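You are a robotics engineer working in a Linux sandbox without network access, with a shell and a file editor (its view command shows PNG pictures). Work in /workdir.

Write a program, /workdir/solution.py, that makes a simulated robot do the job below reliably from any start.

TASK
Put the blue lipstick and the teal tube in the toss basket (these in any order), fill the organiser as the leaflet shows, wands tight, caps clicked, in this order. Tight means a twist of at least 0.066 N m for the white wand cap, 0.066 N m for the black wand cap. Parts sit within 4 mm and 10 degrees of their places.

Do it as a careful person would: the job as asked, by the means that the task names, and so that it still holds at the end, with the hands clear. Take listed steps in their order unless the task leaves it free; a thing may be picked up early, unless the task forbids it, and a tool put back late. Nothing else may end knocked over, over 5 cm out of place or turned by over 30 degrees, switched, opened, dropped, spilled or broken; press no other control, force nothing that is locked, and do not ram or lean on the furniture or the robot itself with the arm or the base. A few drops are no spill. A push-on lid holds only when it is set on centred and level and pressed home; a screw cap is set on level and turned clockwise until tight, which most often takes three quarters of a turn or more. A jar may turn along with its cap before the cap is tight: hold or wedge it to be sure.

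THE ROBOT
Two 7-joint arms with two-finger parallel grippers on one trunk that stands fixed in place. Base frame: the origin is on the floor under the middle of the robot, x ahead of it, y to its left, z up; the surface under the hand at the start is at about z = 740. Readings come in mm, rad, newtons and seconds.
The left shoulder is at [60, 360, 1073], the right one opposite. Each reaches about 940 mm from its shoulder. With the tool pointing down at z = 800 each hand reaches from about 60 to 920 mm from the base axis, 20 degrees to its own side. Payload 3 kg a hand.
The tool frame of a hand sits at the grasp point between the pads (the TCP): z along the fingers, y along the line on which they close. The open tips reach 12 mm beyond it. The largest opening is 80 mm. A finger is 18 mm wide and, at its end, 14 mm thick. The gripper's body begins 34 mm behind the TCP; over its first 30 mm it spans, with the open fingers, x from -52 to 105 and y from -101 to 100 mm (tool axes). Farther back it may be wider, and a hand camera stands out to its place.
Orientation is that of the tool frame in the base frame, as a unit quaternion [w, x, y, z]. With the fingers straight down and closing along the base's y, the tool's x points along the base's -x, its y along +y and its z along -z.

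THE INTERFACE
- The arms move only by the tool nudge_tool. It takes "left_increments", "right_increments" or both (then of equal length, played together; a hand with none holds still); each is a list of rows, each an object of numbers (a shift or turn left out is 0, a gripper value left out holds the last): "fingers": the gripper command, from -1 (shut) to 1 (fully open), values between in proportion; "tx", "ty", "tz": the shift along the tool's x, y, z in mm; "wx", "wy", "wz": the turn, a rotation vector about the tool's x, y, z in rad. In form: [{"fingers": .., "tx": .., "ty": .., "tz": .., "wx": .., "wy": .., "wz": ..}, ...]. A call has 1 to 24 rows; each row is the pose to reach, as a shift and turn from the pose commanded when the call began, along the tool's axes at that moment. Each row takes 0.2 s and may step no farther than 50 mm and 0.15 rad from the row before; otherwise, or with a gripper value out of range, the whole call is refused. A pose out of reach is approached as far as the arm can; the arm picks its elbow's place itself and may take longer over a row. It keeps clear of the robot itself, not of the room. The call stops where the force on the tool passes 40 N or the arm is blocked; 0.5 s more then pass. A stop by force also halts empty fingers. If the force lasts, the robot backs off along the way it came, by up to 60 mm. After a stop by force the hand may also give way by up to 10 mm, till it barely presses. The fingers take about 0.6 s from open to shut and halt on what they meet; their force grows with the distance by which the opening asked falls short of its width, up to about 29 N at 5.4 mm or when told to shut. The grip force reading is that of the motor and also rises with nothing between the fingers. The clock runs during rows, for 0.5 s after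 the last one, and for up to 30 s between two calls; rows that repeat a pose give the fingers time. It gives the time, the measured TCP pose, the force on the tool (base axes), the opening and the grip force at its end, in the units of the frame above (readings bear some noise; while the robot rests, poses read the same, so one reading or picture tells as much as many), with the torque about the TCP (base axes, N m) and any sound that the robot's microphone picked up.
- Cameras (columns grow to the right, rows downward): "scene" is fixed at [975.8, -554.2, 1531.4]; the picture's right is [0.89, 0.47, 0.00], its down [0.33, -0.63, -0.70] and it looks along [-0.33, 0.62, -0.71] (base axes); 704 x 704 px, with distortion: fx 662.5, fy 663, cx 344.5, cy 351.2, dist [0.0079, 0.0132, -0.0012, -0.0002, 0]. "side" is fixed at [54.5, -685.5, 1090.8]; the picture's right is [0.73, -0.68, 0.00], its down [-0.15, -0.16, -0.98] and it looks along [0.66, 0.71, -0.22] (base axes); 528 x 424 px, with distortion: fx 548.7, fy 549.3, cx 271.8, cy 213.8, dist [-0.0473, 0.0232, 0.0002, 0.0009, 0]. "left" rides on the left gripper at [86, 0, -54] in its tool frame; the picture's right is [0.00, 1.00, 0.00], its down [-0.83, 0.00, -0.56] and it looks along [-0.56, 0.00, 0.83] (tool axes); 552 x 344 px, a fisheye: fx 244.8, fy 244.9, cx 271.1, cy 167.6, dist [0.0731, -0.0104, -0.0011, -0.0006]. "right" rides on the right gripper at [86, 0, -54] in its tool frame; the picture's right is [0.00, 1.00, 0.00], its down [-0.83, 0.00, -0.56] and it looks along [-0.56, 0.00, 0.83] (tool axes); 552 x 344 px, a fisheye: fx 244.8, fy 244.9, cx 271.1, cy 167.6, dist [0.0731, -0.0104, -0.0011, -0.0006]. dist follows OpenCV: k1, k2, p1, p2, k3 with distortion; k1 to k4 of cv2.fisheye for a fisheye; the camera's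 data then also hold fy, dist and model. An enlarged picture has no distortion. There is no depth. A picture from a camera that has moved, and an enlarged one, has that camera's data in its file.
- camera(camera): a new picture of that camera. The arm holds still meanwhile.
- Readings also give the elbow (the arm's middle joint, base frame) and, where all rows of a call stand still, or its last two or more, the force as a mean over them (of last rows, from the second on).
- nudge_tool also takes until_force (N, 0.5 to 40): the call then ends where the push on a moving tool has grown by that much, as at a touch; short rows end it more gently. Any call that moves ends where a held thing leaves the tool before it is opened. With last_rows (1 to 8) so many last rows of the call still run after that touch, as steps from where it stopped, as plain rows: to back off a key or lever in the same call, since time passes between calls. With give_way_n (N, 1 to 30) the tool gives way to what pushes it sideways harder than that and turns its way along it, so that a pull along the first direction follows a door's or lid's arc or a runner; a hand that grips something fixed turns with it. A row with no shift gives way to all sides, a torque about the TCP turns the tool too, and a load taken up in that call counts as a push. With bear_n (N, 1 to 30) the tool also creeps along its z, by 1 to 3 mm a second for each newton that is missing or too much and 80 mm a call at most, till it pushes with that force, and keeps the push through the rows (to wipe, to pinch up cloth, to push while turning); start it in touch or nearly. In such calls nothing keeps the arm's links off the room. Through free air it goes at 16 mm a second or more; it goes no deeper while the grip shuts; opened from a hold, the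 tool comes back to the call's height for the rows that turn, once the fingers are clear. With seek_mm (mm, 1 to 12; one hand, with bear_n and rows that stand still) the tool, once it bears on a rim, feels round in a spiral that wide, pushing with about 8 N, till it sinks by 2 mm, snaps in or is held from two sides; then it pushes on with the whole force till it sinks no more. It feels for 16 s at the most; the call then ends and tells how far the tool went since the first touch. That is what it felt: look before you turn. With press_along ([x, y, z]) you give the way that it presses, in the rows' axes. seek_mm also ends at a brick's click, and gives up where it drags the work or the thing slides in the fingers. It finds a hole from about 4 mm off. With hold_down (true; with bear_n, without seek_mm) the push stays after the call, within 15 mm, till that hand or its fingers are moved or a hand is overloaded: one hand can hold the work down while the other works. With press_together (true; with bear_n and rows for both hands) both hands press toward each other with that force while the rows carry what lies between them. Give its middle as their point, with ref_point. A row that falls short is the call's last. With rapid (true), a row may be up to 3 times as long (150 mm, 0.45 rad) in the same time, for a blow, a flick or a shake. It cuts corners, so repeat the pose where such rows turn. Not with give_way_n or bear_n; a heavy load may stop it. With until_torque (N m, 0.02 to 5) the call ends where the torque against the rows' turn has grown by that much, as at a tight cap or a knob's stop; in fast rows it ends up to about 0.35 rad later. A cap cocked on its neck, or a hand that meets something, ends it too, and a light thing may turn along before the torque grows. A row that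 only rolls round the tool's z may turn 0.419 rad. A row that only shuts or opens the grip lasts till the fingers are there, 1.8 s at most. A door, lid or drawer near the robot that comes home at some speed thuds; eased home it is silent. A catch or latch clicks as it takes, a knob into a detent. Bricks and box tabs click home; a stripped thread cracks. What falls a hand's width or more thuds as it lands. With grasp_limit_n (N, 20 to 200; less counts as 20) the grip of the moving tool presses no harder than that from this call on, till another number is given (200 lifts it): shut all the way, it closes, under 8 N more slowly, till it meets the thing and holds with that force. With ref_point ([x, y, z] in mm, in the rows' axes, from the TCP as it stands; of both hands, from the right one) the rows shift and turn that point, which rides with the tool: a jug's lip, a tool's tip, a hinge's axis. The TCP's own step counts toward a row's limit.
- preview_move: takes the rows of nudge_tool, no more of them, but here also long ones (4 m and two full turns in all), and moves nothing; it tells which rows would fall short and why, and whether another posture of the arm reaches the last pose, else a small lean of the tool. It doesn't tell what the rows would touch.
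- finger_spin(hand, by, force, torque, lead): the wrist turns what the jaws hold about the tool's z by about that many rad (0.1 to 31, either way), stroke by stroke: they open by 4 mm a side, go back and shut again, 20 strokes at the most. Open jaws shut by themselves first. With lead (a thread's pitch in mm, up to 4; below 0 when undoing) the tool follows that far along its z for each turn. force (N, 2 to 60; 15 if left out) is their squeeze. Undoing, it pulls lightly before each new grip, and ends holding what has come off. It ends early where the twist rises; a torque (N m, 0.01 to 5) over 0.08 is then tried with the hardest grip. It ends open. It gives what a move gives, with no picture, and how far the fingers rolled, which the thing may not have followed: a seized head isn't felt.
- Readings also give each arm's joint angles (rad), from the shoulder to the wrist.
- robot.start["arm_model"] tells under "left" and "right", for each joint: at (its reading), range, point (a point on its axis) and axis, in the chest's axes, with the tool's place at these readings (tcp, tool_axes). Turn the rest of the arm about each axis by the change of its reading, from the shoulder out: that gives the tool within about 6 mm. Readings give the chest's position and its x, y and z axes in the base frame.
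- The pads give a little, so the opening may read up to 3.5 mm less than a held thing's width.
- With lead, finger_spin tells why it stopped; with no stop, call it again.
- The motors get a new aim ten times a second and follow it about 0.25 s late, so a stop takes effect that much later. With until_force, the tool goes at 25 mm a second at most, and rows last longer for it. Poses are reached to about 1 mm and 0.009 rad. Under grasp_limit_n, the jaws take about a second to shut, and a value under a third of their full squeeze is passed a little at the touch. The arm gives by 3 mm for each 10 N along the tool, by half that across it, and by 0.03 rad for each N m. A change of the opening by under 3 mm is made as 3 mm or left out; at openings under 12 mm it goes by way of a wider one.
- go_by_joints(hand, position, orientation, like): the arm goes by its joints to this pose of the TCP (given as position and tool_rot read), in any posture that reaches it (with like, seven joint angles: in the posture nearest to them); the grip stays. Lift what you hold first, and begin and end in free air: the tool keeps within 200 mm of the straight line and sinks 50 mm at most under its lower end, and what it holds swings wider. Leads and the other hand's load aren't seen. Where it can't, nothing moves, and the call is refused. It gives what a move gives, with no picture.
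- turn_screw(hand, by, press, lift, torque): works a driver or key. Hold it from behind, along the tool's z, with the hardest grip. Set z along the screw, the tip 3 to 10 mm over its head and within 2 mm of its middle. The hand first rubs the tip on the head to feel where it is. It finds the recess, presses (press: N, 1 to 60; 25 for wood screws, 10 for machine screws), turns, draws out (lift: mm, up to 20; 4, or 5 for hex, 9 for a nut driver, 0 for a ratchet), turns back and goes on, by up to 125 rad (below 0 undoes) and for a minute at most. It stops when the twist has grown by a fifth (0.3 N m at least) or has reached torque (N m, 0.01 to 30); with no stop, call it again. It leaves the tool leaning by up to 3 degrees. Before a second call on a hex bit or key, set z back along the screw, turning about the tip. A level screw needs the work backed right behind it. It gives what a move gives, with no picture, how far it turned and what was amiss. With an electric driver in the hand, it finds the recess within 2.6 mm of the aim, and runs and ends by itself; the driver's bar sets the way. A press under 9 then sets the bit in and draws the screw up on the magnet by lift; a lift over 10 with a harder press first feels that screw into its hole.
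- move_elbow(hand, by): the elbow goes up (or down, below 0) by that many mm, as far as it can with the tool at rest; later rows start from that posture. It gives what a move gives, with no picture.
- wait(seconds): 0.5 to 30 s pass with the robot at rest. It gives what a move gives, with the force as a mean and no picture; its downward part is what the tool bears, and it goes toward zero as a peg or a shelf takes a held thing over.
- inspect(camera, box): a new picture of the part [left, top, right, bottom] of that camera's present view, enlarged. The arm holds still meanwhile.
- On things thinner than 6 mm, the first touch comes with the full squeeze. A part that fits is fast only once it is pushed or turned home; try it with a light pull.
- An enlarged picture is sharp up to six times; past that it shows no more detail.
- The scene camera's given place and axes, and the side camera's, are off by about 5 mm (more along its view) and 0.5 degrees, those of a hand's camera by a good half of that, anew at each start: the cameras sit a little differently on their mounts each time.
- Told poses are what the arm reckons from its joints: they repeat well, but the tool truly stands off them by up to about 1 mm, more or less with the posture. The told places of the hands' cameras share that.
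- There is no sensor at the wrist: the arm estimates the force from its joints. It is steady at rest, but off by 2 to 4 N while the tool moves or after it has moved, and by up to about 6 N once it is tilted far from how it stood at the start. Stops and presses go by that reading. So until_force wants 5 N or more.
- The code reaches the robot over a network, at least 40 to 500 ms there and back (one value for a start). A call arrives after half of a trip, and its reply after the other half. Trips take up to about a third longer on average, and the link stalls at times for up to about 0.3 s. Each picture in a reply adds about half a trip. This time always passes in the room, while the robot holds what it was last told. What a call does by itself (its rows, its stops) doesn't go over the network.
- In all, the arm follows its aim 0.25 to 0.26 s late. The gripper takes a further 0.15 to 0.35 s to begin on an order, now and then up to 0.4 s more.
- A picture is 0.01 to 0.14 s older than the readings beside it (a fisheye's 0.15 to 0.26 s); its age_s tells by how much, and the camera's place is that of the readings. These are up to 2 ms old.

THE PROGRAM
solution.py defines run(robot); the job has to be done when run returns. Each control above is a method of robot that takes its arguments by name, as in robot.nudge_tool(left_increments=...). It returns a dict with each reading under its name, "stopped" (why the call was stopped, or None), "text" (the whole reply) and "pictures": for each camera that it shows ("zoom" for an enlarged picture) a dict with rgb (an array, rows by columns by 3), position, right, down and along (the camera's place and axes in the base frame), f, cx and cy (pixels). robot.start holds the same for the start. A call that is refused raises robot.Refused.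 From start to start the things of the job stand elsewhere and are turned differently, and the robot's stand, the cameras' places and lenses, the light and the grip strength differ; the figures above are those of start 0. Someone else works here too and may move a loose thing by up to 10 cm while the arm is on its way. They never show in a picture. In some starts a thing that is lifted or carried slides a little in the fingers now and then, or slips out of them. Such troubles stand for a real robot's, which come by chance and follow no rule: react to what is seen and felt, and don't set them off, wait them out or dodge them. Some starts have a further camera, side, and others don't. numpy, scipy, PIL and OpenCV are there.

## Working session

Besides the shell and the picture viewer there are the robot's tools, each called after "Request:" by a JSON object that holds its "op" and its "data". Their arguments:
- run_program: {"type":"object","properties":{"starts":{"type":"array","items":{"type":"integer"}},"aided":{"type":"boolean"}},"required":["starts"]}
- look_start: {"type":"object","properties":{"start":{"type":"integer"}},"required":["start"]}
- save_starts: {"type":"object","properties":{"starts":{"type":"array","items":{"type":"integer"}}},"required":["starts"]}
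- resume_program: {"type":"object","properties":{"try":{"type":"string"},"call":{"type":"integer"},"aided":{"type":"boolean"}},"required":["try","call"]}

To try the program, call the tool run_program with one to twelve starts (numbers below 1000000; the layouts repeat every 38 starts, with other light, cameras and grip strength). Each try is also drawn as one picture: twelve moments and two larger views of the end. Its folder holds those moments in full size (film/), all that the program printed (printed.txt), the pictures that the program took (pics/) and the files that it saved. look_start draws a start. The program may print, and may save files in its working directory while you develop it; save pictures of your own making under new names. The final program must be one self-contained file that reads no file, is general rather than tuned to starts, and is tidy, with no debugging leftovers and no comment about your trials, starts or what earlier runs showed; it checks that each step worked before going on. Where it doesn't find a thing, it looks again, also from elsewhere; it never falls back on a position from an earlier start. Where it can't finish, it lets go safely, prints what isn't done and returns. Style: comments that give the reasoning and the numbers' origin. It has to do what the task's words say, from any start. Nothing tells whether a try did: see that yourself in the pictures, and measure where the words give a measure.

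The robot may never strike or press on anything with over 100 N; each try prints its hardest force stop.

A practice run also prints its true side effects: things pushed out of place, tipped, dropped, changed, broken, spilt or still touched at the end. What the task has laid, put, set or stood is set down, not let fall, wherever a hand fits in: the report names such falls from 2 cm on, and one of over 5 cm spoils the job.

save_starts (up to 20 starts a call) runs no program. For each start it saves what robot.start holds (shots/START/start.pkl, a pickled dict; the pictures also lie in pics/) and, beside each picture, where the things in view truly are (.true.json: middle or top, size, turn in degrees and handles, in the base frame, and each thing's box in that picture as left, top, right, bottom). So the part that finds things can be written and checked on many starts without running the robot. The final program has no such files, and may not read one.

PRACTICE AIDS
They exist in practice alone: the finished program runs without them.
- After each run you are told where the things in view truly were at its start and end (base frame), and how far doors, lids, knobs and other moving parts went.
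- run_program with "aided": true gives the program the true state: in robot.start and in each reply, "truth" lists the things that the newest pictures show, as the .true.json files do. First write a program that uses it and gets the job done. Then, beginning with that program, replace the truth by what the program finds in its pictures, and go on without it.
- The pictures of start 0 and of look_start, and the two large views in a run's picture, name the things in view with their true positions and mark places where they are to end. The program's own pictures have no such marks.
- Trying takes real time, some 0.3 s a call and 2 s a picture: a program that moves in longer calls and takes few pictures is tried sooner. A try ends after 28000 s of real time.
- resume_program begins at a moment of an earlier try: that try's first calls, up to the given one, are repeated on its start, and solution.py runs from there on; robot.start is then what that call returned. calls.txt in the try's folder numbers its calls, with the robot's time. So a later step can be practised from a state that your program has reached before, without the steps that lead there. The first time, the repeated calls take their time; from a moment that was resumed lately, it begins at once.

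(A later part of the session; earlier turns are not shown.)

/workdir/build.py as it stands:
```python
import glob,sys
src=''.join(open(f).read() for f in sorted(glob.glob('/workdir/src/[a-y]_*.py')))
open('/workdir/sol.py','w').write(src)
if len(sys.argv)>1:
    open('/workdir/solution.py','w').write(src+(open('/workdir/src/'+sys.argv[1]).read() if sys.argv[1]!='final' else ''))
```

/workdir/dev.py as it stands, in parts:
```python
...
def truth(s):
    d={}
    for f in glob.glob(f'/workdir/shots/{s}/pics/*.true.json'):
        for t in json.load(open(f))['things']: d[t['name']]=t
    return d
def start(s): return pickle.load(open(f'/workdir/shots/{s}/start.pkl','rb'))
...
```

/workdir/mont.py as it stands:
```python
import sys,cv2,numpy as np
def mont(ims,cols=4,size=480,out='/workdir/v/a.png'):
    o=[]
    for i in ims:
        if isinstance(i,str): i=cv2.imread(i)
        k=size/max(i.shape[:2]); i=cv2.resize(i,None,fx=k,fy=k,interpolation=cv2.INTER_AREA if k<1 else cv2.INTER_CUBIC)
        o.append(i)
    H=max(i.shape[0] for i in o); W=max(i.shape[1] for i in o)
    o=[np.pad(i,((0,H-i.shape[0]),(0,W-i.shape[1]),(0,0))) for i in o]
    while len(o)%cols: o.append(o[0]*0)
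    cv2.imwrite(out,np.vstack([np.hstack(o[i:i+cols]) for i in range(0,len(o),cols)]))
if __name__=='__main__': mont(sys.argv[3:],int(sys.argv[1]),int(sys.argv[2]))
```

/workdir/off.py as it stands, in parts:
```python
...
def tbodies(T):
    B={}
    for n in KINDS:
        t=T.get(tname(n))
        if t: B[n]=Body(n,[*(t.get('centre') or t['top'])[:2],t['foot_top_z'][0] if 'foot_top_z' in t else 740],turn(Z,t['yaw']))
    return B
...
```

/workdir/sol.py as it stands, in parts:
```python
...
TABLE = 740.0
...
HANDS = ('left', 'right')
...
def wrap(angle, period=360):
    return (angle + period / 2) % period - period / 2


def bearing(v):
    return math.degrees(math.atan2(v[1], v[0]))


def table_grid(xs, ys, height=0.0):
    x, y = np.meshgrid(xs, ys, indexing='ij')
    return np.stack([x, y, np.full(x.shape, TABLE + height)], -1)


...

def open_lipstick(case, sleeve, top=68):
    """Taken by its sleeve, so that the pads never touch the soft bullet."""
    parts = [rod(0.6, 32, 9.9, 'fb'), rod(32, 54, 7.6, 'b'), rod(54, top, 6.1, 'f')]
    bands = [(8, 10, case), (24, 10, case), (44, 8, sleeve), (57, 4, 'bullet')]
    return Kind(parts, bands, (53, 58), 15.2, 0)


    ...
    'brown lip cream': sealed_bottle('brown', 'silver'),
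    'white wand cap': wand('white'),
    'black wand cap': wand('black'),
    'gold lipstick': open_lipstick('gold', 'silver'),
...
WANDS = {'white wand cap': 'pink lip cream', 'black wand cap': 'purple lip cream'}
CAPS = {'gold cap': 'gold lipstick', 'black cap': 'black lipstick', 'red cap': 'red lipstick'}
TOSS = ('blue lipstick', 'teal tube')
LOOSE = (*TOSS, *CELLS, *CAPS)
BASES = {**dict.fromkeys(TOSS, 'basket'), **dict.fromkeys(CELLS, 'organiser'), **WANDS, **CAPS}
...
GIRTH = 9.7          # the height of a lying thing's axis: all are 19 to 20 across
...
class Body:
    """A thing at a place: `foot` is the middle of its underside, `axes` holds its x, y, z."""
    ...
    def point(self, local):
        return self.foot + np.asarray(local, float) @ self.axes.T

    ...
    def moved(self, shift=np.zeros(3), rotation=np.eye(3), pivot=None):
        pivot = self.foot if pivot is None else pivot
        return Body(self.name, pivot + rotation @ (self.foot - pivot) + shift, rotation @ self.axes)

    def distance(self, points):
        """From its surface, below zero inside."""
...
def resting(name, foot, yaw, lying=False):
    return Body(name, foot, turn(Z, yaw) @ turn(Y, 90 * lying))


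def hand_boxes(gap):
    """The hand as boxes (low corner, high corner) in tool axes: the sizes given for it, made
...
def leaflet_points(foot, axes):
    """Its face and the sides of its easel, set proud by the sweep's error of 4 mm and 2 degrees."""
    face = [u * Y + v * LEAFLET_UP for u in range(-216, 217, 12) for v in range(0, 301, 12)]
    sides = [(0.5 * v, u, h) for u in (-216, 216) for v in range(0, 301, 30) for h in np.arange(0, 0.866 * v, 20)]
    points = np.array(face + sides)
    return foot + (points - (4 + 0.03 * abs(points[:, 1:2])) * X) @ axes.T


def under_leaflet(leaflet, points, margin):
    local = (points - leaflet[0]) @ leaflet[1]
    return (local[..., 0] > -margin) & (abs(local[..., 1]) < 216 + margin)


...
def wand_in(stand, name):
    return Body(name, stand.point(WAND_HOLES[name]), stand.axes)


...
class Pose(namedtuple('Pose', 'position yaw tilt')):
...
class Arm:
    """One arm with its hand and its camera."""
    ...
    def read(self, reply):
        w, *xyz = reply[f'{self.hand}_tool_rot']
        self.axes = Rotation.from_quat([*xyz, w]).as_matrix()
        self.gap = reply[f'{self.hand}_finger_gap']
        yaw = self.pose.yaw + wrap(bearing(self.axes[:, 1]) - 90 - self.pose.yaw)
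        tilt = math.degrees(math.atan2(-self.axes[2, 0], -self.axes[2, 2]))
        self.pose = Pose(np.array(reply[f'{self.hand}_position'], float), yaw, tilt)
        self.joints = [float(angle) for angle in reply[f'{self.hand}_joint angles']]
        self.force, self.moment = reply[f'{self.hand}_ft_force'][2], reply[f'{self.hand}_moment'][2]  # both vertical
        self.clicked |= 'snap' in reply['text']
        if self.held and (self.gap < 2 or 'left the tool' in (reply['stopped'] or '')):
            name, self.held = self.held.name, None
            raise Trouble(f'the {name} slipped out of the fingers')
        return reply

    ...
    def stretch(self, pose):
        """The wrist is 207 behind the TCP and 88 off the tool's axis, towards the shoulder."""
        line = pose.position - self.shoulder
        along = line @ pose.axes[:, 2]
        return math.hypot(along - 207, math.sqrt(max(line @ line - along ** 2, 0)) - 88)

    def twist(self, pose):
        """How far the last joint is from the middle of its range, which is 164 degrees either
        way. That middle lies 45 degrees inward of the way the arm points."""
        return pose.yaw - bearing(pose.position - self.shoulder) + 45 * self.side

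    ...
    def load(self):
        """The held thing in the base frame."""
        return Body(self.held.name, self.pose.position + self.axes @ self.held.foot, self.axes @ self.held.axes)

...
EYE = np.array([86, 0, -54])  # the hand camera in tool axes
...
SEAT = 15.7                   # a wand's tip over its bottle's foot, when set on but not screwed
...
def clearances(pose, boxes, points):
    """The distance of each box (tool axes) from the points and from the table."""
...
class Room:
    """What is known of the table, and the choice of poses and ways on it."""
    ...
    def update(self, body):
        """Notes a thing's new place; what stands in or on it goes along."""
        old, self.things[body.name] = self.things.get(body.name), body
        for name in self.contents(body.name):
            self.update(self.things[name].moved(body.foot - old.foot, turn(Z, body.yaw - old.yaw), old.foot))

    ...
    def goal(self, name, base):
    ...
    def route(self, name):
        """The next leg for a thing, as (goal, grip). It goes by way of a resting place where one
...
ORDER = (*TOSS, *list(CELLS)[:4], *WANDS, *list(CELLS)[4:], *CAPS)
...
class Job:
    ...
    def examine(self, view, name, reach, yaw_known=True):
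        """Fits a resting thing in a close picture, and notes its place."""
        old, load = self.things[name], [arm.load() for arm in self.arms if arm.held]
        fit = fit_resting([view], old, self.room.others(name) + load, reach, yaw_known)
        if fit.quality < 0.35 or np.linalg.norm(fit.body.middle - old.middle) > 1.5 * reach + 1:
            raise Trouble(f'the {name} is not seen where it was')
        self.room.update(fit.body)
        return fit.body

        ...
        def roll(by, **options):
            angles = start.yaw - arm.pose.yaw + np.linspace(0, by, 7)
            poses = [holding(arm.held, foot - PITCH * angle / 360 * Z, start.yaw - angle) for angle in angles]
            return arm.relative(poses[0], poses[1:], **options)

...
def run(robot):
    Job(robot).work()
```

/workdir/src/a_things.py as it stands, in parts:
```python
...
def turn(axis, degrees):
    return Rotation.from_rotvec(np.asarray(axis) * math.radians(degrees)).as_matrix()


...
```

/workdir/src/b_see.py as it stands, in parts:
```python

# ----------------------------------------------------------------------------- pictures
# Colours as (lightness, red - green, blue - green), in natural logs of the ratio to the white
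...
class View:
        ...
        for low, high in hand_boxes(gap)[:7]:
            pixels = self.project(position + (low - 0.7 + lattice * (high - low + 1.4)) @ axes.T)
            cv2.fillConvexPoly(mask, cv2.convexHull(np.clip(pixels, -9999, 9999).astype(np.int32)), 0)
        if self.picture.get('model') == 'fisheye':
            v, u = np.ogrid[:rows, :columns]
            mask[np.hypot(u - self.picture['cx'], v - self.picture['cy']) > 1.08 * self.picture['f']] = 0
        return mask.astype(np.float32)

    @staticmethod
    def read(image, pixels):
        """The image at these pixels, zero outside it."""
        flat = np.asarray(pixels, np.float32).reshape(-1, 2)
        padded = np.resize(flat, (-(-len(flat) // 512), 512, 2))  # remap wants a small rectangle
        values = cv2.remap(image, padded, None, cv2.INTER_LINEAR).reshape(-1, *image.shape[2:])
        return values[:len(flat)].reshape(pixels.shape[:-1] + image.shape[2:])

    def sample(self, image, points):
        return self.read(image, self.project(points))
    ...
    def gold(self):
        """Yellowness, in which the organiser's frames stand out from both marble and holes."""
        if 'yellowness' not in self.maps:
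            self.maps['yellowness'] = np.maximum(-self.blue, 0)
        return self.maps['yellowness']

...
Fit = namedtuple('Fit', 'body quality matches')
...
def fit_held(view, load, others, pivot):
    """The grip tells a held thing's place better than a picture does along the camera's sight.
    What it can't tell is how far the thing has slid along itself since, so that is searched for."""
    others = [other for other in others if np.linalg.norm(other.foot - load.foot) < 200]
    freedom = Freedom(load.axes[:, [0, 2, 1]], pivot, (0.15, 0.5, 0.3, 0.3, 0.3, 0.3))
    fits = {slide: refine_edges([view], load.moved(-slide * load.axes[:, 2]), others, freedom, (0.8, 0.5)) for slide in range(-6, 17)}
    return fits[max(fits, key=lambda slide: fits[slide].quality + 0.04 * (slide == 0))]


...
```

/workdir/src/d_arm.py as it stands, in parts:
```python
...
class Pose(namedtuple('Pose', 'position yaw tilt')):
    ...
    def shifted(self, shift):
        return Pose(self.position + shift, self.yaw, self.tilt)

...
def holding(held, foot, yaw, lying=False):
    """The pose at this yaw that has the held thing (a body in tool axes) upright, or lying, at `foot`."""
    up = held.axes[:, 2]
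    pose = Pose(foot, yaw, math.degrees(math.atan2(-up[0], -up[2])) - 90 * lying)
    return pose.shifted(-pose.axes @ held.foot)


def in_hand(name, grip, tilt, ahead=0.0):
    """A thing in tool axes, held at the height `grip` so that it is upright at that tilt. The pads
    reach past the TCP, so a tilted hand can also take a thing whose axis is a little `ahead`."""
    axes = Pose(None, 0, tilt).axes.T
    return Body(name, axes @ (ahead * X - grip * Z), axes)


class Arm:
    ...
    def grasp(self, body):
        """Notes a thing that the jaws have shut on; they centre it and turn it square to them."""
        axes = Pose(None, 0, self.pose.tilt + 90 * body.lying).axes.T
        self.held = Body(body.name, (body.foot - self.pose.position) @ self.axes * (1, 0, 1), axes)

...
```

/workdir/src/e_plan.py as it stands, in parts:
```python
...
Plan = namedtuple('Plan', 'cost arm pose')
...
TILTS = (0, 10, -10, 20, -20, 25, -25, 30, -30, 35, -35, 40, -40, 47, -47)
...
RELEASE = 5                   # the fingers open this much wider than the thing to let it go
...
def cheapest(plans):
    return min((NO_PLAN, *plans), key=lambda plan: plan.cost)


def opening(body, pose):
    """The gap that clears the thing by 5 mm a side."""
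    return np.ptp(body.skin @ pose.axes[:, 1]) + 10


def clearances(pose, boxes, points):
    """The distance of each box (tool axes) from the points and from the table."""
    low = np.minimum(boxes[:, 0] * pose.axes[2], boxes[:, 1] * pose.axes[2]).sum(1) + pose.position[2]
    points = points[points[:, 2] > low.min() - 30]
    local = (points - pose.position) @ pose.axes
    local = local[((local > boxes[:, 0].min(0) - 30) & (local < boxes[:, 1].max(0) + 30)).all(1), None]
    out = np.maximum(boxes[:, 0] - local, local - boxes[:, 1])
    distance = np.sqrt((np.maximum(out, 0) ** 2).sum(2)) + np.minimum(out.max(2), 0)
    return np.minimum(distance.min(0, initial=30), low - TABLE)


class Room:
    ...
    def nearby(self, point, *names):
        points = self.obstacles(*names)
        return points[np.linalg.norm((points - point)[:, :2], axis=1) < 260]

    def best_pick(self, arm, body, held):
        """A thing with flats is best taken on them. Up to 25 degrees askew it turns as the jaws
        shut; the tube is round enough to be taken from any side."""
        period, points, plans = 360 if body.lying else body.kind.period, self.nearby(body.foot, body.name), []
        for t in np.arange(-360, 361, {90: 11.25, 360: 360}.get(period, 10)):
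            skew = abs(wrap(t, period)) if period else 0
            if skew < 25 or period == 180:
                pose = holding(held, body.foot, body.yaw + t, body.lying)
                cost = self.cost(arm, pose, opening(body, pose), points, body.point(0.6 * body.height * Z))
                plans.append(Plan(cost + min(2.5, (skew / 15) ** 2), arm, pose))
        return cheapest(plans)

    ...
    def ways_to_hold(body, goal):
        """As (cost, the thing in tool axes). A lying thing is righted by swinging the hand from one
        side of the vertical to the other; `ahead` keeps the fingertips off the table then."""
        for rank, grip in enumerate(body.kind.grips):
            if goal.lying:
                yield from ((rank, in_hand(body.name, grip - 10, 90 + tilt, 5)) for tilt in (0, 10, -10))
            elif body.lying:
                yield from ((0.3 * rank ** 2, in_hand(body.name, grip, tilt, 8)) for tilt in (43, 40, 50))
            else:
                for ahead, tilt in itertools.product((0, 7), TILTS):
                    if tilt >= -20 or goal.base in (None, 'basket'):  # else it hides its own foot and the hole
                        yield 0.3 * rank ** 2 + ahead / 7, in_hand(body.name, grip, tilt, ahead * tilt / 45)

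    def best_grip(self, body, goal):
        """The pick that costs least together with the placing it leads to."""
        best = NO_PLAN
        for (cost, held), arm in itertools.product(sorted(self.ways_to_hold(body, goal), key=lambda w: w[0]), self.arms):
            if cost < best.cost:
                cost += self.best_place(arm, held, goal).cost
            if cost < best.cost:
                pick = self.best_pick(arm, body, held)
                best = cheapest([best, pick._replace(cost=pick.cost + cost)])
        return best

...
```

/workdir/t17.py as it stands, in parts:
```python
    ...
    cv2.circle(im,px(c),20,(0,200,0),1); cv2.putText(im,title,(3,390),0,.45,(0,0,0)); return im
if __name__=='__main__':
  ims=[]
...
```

```bash
cd /workdir && export OMP_NUM_THREADS=1 && sed -i 's/for slide in range(-6, 17)}/for slide in (0, *range(-8, -1), *range(2, 17))}/; s/quality + 0.04 \* (slide == 0)/quality + 0.07 * (slide == 0)/' src/b_see.py && python build.py && cat > mock.py <<'EOF'
"""Dry run of the job logic: kinematic robot, true vision.  mock.py [-s slip-prob] [-m move-prob] [-v] starts"""
import sys,time,pickle,random,traceback,numpy as np
import sol; from sol import *
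from dev import truth,start
from off import tbodies
LL=pickle.load(open('/workdir/leaflets.pkl','rb'))
class Refused(Exception): pass
class V:
    def __init__(s,p,tool,*a): s.picture=p; s.tool=tool; s.rgb=p['rgb']; s.eye=tool[0]+tool[1]@EYE
    def remount(s,m): pass
    def project(s,p): return np.full(np.shape(p)[:-1]+(2,),100.)
    def shows(s,p): return True
class Fake:
    Refused=Refused
    def __init__(s,n,slip,move,rnd):
        s.start=start(n%38); s.rnd=rnd; s.slip=slip; s.move=move; B=s.B=tbodies(truth(n%38)); s.calls=0; s.events=[]
        B['stand']=Body('stand',B['white wand cap'].point((22.5,0,-12)),B['white wand cap'].axes); B['black wand cap']=wand_in(B['stand'],'black wand cap')
        s.leaflet=(LL[n%38][n%38 in(7,13,15,22,25,26,28)][0],np.eye(3)); s.sheet=leaflet_points(*s.leaflet); s.first=dict(B)
        s.P={h:np.array(s.start[h+'_position'],float) for h in HANDS}; s.R={h:np.diag([-1.,1,-1]) for h in HANDS}; s.gap={h:80. for h in HANDS}; s.held={}; s.turned={}; s.snapped=set(); s.tight=set()
        s.pic={'rgb':np.full((344,552,3),150,np.uint8)}
    def reply(s,stopped=None,text=''):
        s.calls+=1; r={'stopped':stopped,'text':text,'pictures':{'zoom':s.pic,'left':s.pic,'right':s.pic}}
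        for h in HANDS: r.update({h+'_position':s.P[h].copy(),h+'_tool_rot':np.roll(Rotation.from_matrix(s.R[h]).as_quat(),1),h+'_finger_gap':s.gap[h],h+'_joint angles':[0]*7,h+'_ft_force':[0,0,0],h+'_moment':[0,0,0]})
        return r
    def wait(s,**k): return s.reply()
    camera=inspect=wait
    def floor(s,b):
        if b.lying: return TABLE+GIRTH,None
        for n,o in s.B.items():
            if n==b.name: continue
            if b.name in WANDS and 'cream' in n and np.linalg.norm((o.foot-b.foot)[:2])<3: return o.foot[2]+SEAT-3.7*min(s.turned.get(b.name,0),540)/540,n
            if b.name in CAPS and 'lipstick' in n and np.linalg.norm((o.foot-b.foot)[:2])<3: return o.foot[2]+32,n
        for n,z in(('stand',12),('organiser',10),('basket',2)):
            if s.B[n].distance(np.r_[b.foot[:2],TABLE+5])<0: return TABLE+z,n
        return TABLE,None
    def spot(s,b,r):
        for _ in range(200):
            p=np.r_[b.foot[:2]+[s.rnd.uniform(-r,r),s.rnd.uniform(-r,r)],TABLE+GIRTH*b.lying]; c=resting(b.name,p,s.rnd.uniform(-180,180),b.lying)
            if p[0]>350 and not under_leaflet(s.leaflet,c.skin,0).any() and all(o.distance(c.skin).min()>1 for n,o in s.B.items() if n!=b.name): return c
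    def nudge_tool(s,left_increments=None,right_increments=None,until_force=None,until_torque=None,grasp_limit_n=None):
        h='left' if left_increments else 'right'; rows=left_increments or right_increments; P0,R0=s.P[h].copy(),s.R[h].copy(); text=''; assert 1<=len(rows)<=24
        arm=s.job.arms[HANDS.index(h)]
        for row in rows:
            P=P0+R0@[row.get(k,0) for k in('tx','ty','tz')]; R=R0@Rotation.from_rotvec([row.get(k,0) for k in('wx','wy','wz')]).as_matrix()
            assert np.linalg.norm(P-s.P[h])<=50 and Rotation.from_matrix(R.T@s.R[h]).magnitude()<=.15,'row too long'
            if 'fingers' in row:
                assert -1<=row['fingers']<=1; g=40*(row['fingers']+1)
                if h in s.held and g>s.gap[h]:
                    b=s.B[s.held.pop(h).name]; z,base=s.floor(b)
                    if b.foot[2]-z>3: s.events.append('DROP %s %.0f'%(b.name,b.foot[2]-z))
                    s.B[b.name]=resting(b.name,(*b.foot[:2],z),b.yaw,b.lying) if b.name!='stand' else b
                if g==0 and h not in s.held:
                    n=min(s.B,key=lambda n:s.B[n].distance(P+5*R[:,2])+5*(n in('basket','organiser','stand')))
                    if s.B[n].distance(P+5*R[:,2])<4:
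                        b=s.B[n]; s.held[h]=Body(n,(b.foot-P)@R,R.T@b.axes); g=b.kind.width-.6; s.grabbed=s.calls
                        s.lose=s.calls+s.rnd.randint(3,6) if s.rnd.random()<s.slip and s.floor(b)[1] in(None,'stand') else -1
                    else: s.events.append('MISS')
                if g or h not in s.held: s.gap[h]=g
            stop=None
            if h in s.held:
                H=s.held[h]; b=Body(H.name,P+R@H.foot,R@H.axes); z,base=s.floor(b); old=s.B[H.name]
                if H.name in WANDS and base and 'cream' in base and b.foot[2]<z+3:
                    s.turned[H.name]=s.turned.get(H.name,0)+wrap(old.yaw-b.yaw)
                    if s.turned[H.name]>558: s.tight.add(H.name); stop='torque' if until_torque else None
                elif b.foot[2]<z-1.5 and not until_force: s.events.append('RAM '+H.name)
                if b.foot[2]<z and until_force:
                    P=P+(z-b.foot[2])*Z; b=b.moved((z-b.foot[2])*Z); stop='touch'
                    if H.name in CAPS and base and until_force>15 and H.name not in s.snapped: text='heard: snap'; s.snapped.add(H.name)
                s.B[H.name]=b
                if H.name=='stand':
                    for w in WANDS:
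                        if old.distance(s.B[w].foot)<0: s.B[w]=wand_in(b,w)
                if s.calls==s.lose:
                    del s.held[h]; s.gap[h]=0; s.B[H.name]=s.spot(resting(H.name,b.foot,0,True),70) or s.spot(resting(H.name,b.foot,0,True),150); stop='the held thing left the tool'; s.events.append('slip '+H.name)
            s.P[h],s.R[h]=P,R
            pose=Pose(P,arm.pose.yaw+wrap(bearing(R[:,1])-90-arm.pose.yaw),math.degrees(math.atan2(-R[2,0],-R[2,2])))
            if arm.stretch(pose)>722 or abs(arm.twist(pose))>170: s.events.append('REACH %d %d'%(arm.stretch(pose),arm.twist(pose)))
            if P[2]<1010:
                me=s.held[h].name if h in s.held else None
                for n,o in s.B.items():
                    if n!=me and np.linalg.norm(o.foot-P)<300 and not(me=='stand' and n in WANDS):
                        if clearances(pose,hand_boxes(s.gap[h]),o.skin).min()<-.5: s.events.append('HIT '+n)
                        if me and n not in(s.floor(s.B[me])[1],'organiser' if me in WANDS or me in CAPS else '') and np.linalg.norm(o.foot-s.B[me].foot)<150 and o.distance(s.B[me].skin).min()<-.5 and not(n=='basket' and me in TOSS): s.events.append('LOADHIT '+n)
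                if clearances(pose,hand_boxes(s.gap[h]),s.sheet).min()<-3: s.events.append('HIT leaflet')
            if stop: return s.reply(stop,text)
        return s.reply(None,text)
def stub(F):
    G=sol.__dict__; B=F.B
    def fit(views,body,others,reach,yaw_known=False):
        t=B[body.name]
        if F.move and len(views)==1 and reach==8 and body.name in LOOSE and F.floor(t)[1] is None and body.name not in [b.name for b in F.held.values()] and F.rnd.random()<F.move: t=B[body.name]=F.spot(t,70) or t; F.events.append('moved '+t.name)
        if body.kind.period and not t.lying and not body.lying: t=resting(t.name,t.foot,body.yaw+wrap(t.yaw-body.yaw,body.kind.period))
        return Fit(t,.8,[]) if np.linalg.norm(t.middle-body.middle)<1.4*reach and t.lying==body.lying else Fit(body,.1,[])
    grid=table_grid(np.arange(370,900,10.),np.arange(-350,500,10.)).reshape(-1,3); grid=grid[~under_leaflet(F.leaflet,grid,40)]
    G.update(View=V,fit_resting=fit,fit_held=lambda v,load,o,p:Fit(load,.8,[]),find_big=lambda v,n,c,k:[(1,B[n])],calibrate=lambda v,o:(np.zeros(6),o),facing_front=lambda v,o:o,
        find_stand=lambda *a:Fit(B['stand'],.8,[]),fit_stand=lambda v,b,o,r:fit(v,b,o,r),find_leaflet=lambda v:F.leaflet,open_places=lambda *a:grid,looks_like=lambda v,b:.7*(np.linalg.norm(B[b.name].middle-b.middle)<4),
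        find_standing=lambda v,names,*a:{n:(.6,B[n]) for n in names if not B[n].lying and F.floor(B[n])[1] is None},find_lying=lambda v,n,*a:[(.6,B[n])]*B[n].lying,
        find_clutter=lambda *a:(np.zeros((0,3)),grid),area_in_basket=lambda v,n,b:300*(F.floor(B[n])[1]=='basket'))
def go(n,slip,move,verbose):
    F=Fake(n,slip,move,random.Random(n)); stub(F); t0=time.time(); legs=[]
    init=Job.__init__; route=Room.route
    def i2(j,r): init(j,r); F.job=j
    def r2(room,name,*a):
        g,p=route(room,name,*a)
        if p.cost>4 or verbose: legs.append('%s>%s %s%d:%.1f'%(name,'lie' if g.lying else g.base,p.arm.hand[0],p.pose.tilt,p.cost))
        return g,p
    Job.__init__=i2; Room.route=r2; out=[]; sol.print=lambda *a:out.append(' '.join(map(str,a)))
    try: sol.run(F)
    except Trouble as e: out.append('END '+str(e))
    except Exception: out.append(traceback.format_exc()[-700:])
    finally: Job.__init__=init; Room.route=route
    ok=[x for x in ORDER if F.floor(F.B[x])[1]==BASES[x] and (x not in WANDS or x in F.tight) and (x not in CAPS or x in F.snapped)]
    off={x:round(np.linalg.norm(F.B[x].foot-F.first[x].foot)) for x in('stand','organiser') if np.linalg.norm(F.B[x].foot-F.first[x].foot)>2}
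    print(n,'%d/15'%len(ok),F.calls,'calls %.0fs'%(time.time()-t0),off or '',list(dict.fromkeys(F.events))[:12],legs,[o for o in dict.fromkeys(out) if 'slipped' not in o and 'not seen where' not in o],flush=True)
if __name__=='__main__':
    a=sys.argv[1:]; opt=lambda k:float(a.pop(a.index(k)+1)) if k in a else 0
    slip,move=opt('-s'),opt('-m')
    for n in a:
        if n[0]!='-': go(int(n),slip,move,'-v' in a)
EOF
python mock.py 1 2 & python mock.py -s 0.25 -m 0.1 3 6; wait
```

```text
3 1/15 318 calls 10s  ['slip teal tube'] [] ['no hand has the room and the reach for the teal tube; looking again', 'END the teal tube does not get to its place']
1 15/15 735 calls 40s  [] [] []
6 13/15 954 calls 52s  ['moved pink lip cream', 'moved black lipstick', 'slip black cap', 'moved black cap'] [] ['no hand has the room and the reach for the black cap; looking again', 'END the black cap does not get to its place']
2 15/15 726 calls 46s  [] [] []
```

```bash
cd /workdir && export OMP_NUM_THREADS=1 && cat > t21.py <<'EOF'
import mock,sol
from sol import *
import sys,random
np.set_printoptions(precision=1,suppress=True)
rnd=random.Random(0); stats={}
for s in map(int,sys.argv[1:]):
    F=mock.Fake(s,0,0,rnd); arms=[Arm(F,h) for h in HANDS]; room=Room(arms); room.things=F.B; room.leaflet=F.leaflet; room.sheet=F.sheet
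    grid=table_grid(np.arange(370,900,10.),np.arange(-350,500,10.)).reshape(-1,3); room.clear=grid[~under_leaflet(F.leaflet,grid,40)]
    for n in ORDER:
        old=F.B[n]; b=F.B[n]=F.spot(resting(n,old.foot,0,True),70) or F.spot(resting(n,old.foot,0,True),150)
        near=min((o.distance(b.skin).min(),k) for k,o in F.B.items() if k!=n)
        try:
            g,p=room.route(n); r='lie' if g.lying else 'rest' if g.base!=BASES[n] else 'direct'
            if g.lying:
                F.B[n]=resting(n,g.foot,g.yaw,True); g2,p2=room.route(n); r+='>'+('lie' if g2.lying else 'rest' if g2.base!=BASES[n] else 'direct')
        except Trouble: r='FAIL'; print(s,n,b.foot,'yaw %.0f'%b.yaw,'near %.0f %s'%near,'leaflet x %.0f'%F.leaflet[0][0],'moved' if F.B[n] is not b else '')
        stats[r]=stats.get(r,0)+1
        g=room.goal(n,BASES[n]); F.B[n]=resting(n,g.foot,F.B['organiser'].yaw)
print(stats)
EOF
python t21.py 1 2 3 & python t21.py 6 9 10; wait
```

```text
1 purple lip cream [ 549.5 -159.2  749.7] yaw 43 near 80 basket leaflet x 873 
1 white wand cap [822.4 -36.7 749.7] yaw -68 near 31 organiser leaflet x 873 
1 black wand cap [810.4 -82.2 749.7] yaw 66 near 12 stand leaflet x 873 
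1 gold lipstick [635.1 195.1 749.7] yaw -24 near 5 green lipstick leaflet x 873 
1 red lipstick [877.8 424.1 749.7] yaw -86 near 156 red cap leaflet x 873 
1 red cap [795.5 220.1 749.7] yaw -63 near 81 organiser leaflet x 873 
2 teal tube [672.7 331.3 749.7] yaw -65 near 20 purple lip cream leaflet x 904 
2 orange lip cream [866.  -78.4 749.7] yaw 167 near 2 stand leaflet x 904 
2 purple lip cream [742.4 307.3 749.7] yaw -20 near 37 red cap leaflet x 904 
2 brown lip cream [ 875.3 -100.1  749.7] yaw 143 near 4 stand leaflet x 904 
2 white wand cap [825.2  21.7 749.7] yaw -39 near 40 stand leaflet x 904 
2 black wand cap [821.2  26.7 749.7] yaw 32 near 37 stand leaflet x 904 
2 gold lipstick [666.  282.2 749.7] yaw -18 near 5 black lipstick leaflet x 904 
2 black lipstick [761.4 314.5 749.7] yaw 150 near 43 red cap leaflet x 904 
2 green lipstick [947.1 327.2 749.7] yaw 124 near 81 red cap leaflet x 904 
2 black cap [668.9 -34.8 749.7] yaw -60 near 34 organiser leaflet x 904 
3 blue lipstick [490.4 -17.2 749.7] yaw 65 near 2 organiser leaflet x 803 
3 purple lip cream [ 652.4 -330.1  749.7] yaw 53 near 5 basket leaflet x 803 
3 brown lip cream [ 573.  -227.8  749.7] yaw 1 near 9 stand leaflet x 803 
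3 black wand cap [ 655.6 -257.7  749.7] yaw 83 near 8 stand leaflet x 803 
3 black lipstick [771.2  46.3 749.7] yaw -159 near 25 organiser leaflet x 803 
{'lie>direct': 9, 'FAIL': 21, 'direct': 13, 'rest': 2}
6 brown lip cream [709.7  16.8 749.7] yaw -175 near 22 organiser leaflet x 810 
6 white wand cap [ 743.5 -126.8  749.7] yaw -2 near 11 stand leaflet x 810 
6 gold cap [859.4 394.3 749.7] yaw -20 near 78 black cap leaflet x 810 
9 blue lipstick [592.8 252.9 749.7] yaw -8 near 14 red lipstick leaflet x 813 
9 teal tube [676.6 396.1 749.7] yaw 136 near 62 gold lipstick leaflet x 813 
9 pink lip cream [ 804.7 -193.4  749.7] yaw 112 near 14 purple lip cream leaflet x 813 
9 orange lip cream [758.4 -58.2 749.7] yaw 65 near 18 organiser leaflet x 813 
9 purple lip cream [701.7 -91.1 749.7] yaw 38 near 11 stand leaflet x 813 
9 white wand cap [ 780.3 -186.9  749.7] yaw -172 near 1 stand leaflet x 813 
9 black wand cap [ 778.3 -211.1  749.7] yaw -135 near 51 stand leaflet x 813 
9 gold lipstick [711.5 466.1 749.7] yaw 157 near 184 red lipstick leaflet x 813 
9 black lipstick [649.9 171.2 749.7] yaw 83 near 22 organiser leaflet x 813 
9 red cap [585.7 154.2 749.7] yaw -68 near 16 organiser leaflet x 813 
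10 teal tube [833.5 268.7 749.7] yaw 87 near 35 red lipstick leaflet x 869 
10 white wand cap [776.7 -98.5 749.7] yaw -20 near 19 stand leaflet x 869 
10 black wand cap [ 709.4 -126.6  749.7] yaw 10 near 10 stand leaflet x 869 
10 black lipstick [796.4 216.3 749.7] yaw 135 near 10 red lipstick leaflet x 869 
10 red lipstick [866.7 180.3 749.7] yaw 180 near 43 black cap leaflet x 869 
{'lie>direct': 11, 'direct': 12, 'lie>rest': 1, 'FAIL': 18, 'rest': 3}
```

```bash
cd /workdir && export OMP_NUM_THREADS=1 && cat > ed.py <<'EOF'
A,B,C,D,E,F=['/workdir/src/'+n for n in ('a_things.py','b_see.py','c_find.py','d_arm.py','e_plan.py','f_job.py')]; ZD='/workdir/src/z_dev.py'
def sub(path,a,b):
    s=open(path).read(); assert s.count(a)==1,(path,s.count(a),a); open(path,'w').write(s.replace(a,b))
def between(path,a,b,new):
    s=open(path).read(); i=s.index(a); j=s.index(b,i) if b else len(s); open(path,'w').write(s[:i]+new+s[j:])
EOF
python - <<'EOF'
from ed import *
sub(D,"math.degrees(math.atan2(-up[0], -up[2])) - 90 * lying)","wrap(math.degrees(math.atan2(-up[0], -up[2])) - 90 * lying, 180))")
sub(D,"        axes = Pose(None, 0, self.pose.tilt + 90 * body.lying).axes.T\n        self.held = Body(body.name, (body.foot - self.pose.position) @ self.axes * (1, 0, 1), axes)",
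"""        up, foot = body.axes[:, 2] @ self.axes, (body.foot - self.pose.position) @ self.axes
        grip = -foot @ up
        axes = Pose(None, 0, math.degrees(math.atan2(-up[0], -up[2]))).axes.T
        self.held = Body(body.name, (foot + grip * up) * (1, 0, 1) - grip * axes[:, 2], axes)""")
between(E,"def opening(","def clearances(",'''def opening(body, pose):
    """The gap that clears by 5 mm a side what of the thing passes between the fingers."""
    local = (body.skin - pose.position) @ turn(Z, pose.yaw)
    return 2 * abs(local[abs(local[:, 0]) < 16, 1]).max() + 10


''')
between(E,"    def best_pick(","    @staticmethod\n    def ways_to_hold",'''    def best_pick(self, arm, body, held, limit):
        """A thing with flats is best taken on them, and a lying one straight across. Up to `limit`
        degrees askew it turns as the jaws shut. The tube is round enough to be taken from any side."""
        points, plans = self.nearby(body.foot, body.name), []
        grip = -held.foot @ held.axes[:, 2] * Z
        for t in np.arange(-360, 361, 11.25):
            pose = holding(held, body.foot, body.yaw + t, body.lying)
            if body.lying:
                skew = abs(wrap(bearing(pose.axes @ held.axes[:, 2]) - body.yaw))
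                pose = pose.shifted(body.point(grip) - pose.position - pose.axes @ held.point(grip))
            else:
                skew = min(abs(wrap(t, body.kind.period)), limit if body.kind.period == 180 else 90) if body.kind.period else 0
            if skew <= limit:
                cost = self.cost(arm, pose, opening(body, pose), points, body.point(0.6 * body.height * Z))
                plans.append(Plan(cost + min(skew / 15, (skew / 15) ** 2) * 1.5, arm, pose))
        return cheapest(plans)

    def best_place(self, arm, held, goal):
        points, watched = self.nearby(goal.foot, held.name), np.r_[goal.foot[:2], goal.entry + 12]
        yaws = range(-270, 270, 10) if goal.yaw is None else goal.yaw + np.arange(-360, 361, 90)
        poses = [holding(held, goal.foot, yaw, goal.lying) for yaw in yaws]
        if goal.lying:
            poses = [pose for pose in poses if abs(wrap(bearing(pose.axes @ held.axes[:, 2]) - goal.yaw)) < 45]
        return cheapest(Plan(self.cost(arm, pose, held.kind.width + RELEASE, points, watched), arm, pose) for pose in poses)

''')
between(E,"        for rank, grip in enumerate(body.kind.grips):\n            if goal.lying:","            else:\n                for ahead",'''        if goal.lying:
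            for share, side, tilt in itertools.product((0.5, 0.25, 0.75), (1, -1), TILTS[:-2]):
                part = max(body.kind.parts, key=lambda part: (part.z1 - part.z0) * part.foot[0])
                ahead = 4.5 + abs(tilt) / 10
                yield abs(share - 0.5), in_hand(body.name, part.z0 + share * (part.z1 - part.z0), 90 * side + tilt, ahead * side)
            return
        for rank, grip in enumerate(body.kind.grips):
            if body.lying:
                yield from ((0.3 * rank ** 2, in_hand(body.name, grip, tilt, 8)) for tilt in (43, 40, 50))
''')
sub(E,"pick = self.best_pick(arm, body, held)","pick = self.best_pick(arm, body, held, 46 if goal.lying else 1 if body.lying else 25)")
EOF
python build.py; python t21.py 1 2 3 & python t21.py 6 9 10; wait
```

```text
6 brown lip cream [709.7  16.8 749.7] yaw -175 near 22 organiser leaflet x 810 
6 white wand cap [ 743.5 -126.8  749.7] yaw -2 near 11 stand leaflet x 810 
9 pink lip cream [ 804.7 -193.4  749.7] yaw 112 near 14 purple lip cream leaflet x 813 
9 orange lip cream [758.4 -58.2 749.7] yaw 65 near 18 organiser leaflet x 813 
9 white wand cap [ 780.3 -186.9  749.7] yaw -172 near 1 stand leaflet x 813 
10 white wand cap [776.7 -98.5 749.7] yaw -20 near 19 stand leaflet x 869 
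10 black wand cap [ 709.4 -126.6  749.7] yaw 10 near 10 stand leaflet x 869 
{'lie>direct': 22, 'direct': 12, 'lie>rest': 1, 'FAIL': 7, 'rest': 3}
1 white wand cap [822.4 -36.7 749.7] yaw -68 near 31 organiser leaflet x 873 
1 black wand cap [810.4 -82.2 749.7] yaw 66 near 12 stand leaflet x 873 
2 orange lip cream [866.  -78.4 749.7] yaw 167 near 2 stand leaflet x 904 
2 brown lip cream [ 875.3 -100.1  749.7] yaw 143 near 4 stand leaflet x 904 
2 white wand cap [825.2  21.7 749.7] yaw -39 near 40 stand leaflet x 904 
3 purple lip cream [ 652.4 -330.1  749.7] yaw 53 near 5 basket leaflet x 803 
3 brown lip cream [ 573.  -227.8  749.7] yaw 1 near 9 stand leaflet x 803 
3 black wand cap [ 655.6 -257.7  749.7] yaw 83 near 8 stand leaflet x 803 
{'lie>direct': 22, 'direct': 13, 'FAIL': 8, 'rest': 2}
```

```bash
cd /workdir; ls; wc -l src/*; cat build.py ed.py
```

```text
__pycache__
build.py
dev.py
ed.py
kp.py
leaflets.pkl
lg.py
lib0.py
mock.py
mont.py
mounts.pkl
o1.txt
o2.txt
off.py
pics
runs
shots
sol.py
solution.py
src
start0
summ.py
t1.py
t10.py
t11.py
t12.py
t13.py
t14.py
t15.py
t16.py
t17.py
t18.py
t2.py
t20.py
t21.py
t3.py
t4.py
t5.py
t6.py
t7.py
t8.py
t9.py
t_cal.py
t_cal2.py
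t_col.py
v
  255 src/a_things.py
  224 src/b_see.py
  265 src/c_find.py
  185 src/d_arm.py
  249 src/e_plan.py
  371 src/f_job.py
   34 src/z_collect.py
   91 src/z_dev.py
   24 src/z_reach.py
 1698 total
import glob,sys
src=''.join(open(f).read() for f in sorted(glob.glob('/workdir/src/[a-y]_*.py')))
open('/workdir/sol.py','w').write(src)
if len(sys.argv)>1:
    open('/workdir/solution.py','w').write(src+(open('/workdir/src/'+sys.argv[1]).read() if sys.argv[1]!='final' else ''))
A,B,C,D,E,F=['/workdir/src/'+n for n in ('a_things.py','b_see.py','c_find.py','d_arm.py','e_plan.py','f_job.py')]; ZD='/workdir/src/z_dev.py'
def sub(path,a,b):
    s=open(path).read(); assert s.count(a)==1,(path,s.count(a),a); open(path,'w').write(s.replace(a,b))
def between(path,a,b,new):
    s=open(path).read(); i=s.index(a); j=s.index(b,i) if b else len(s); open(path,'w').write(s[:i]+new+s[j:])
```

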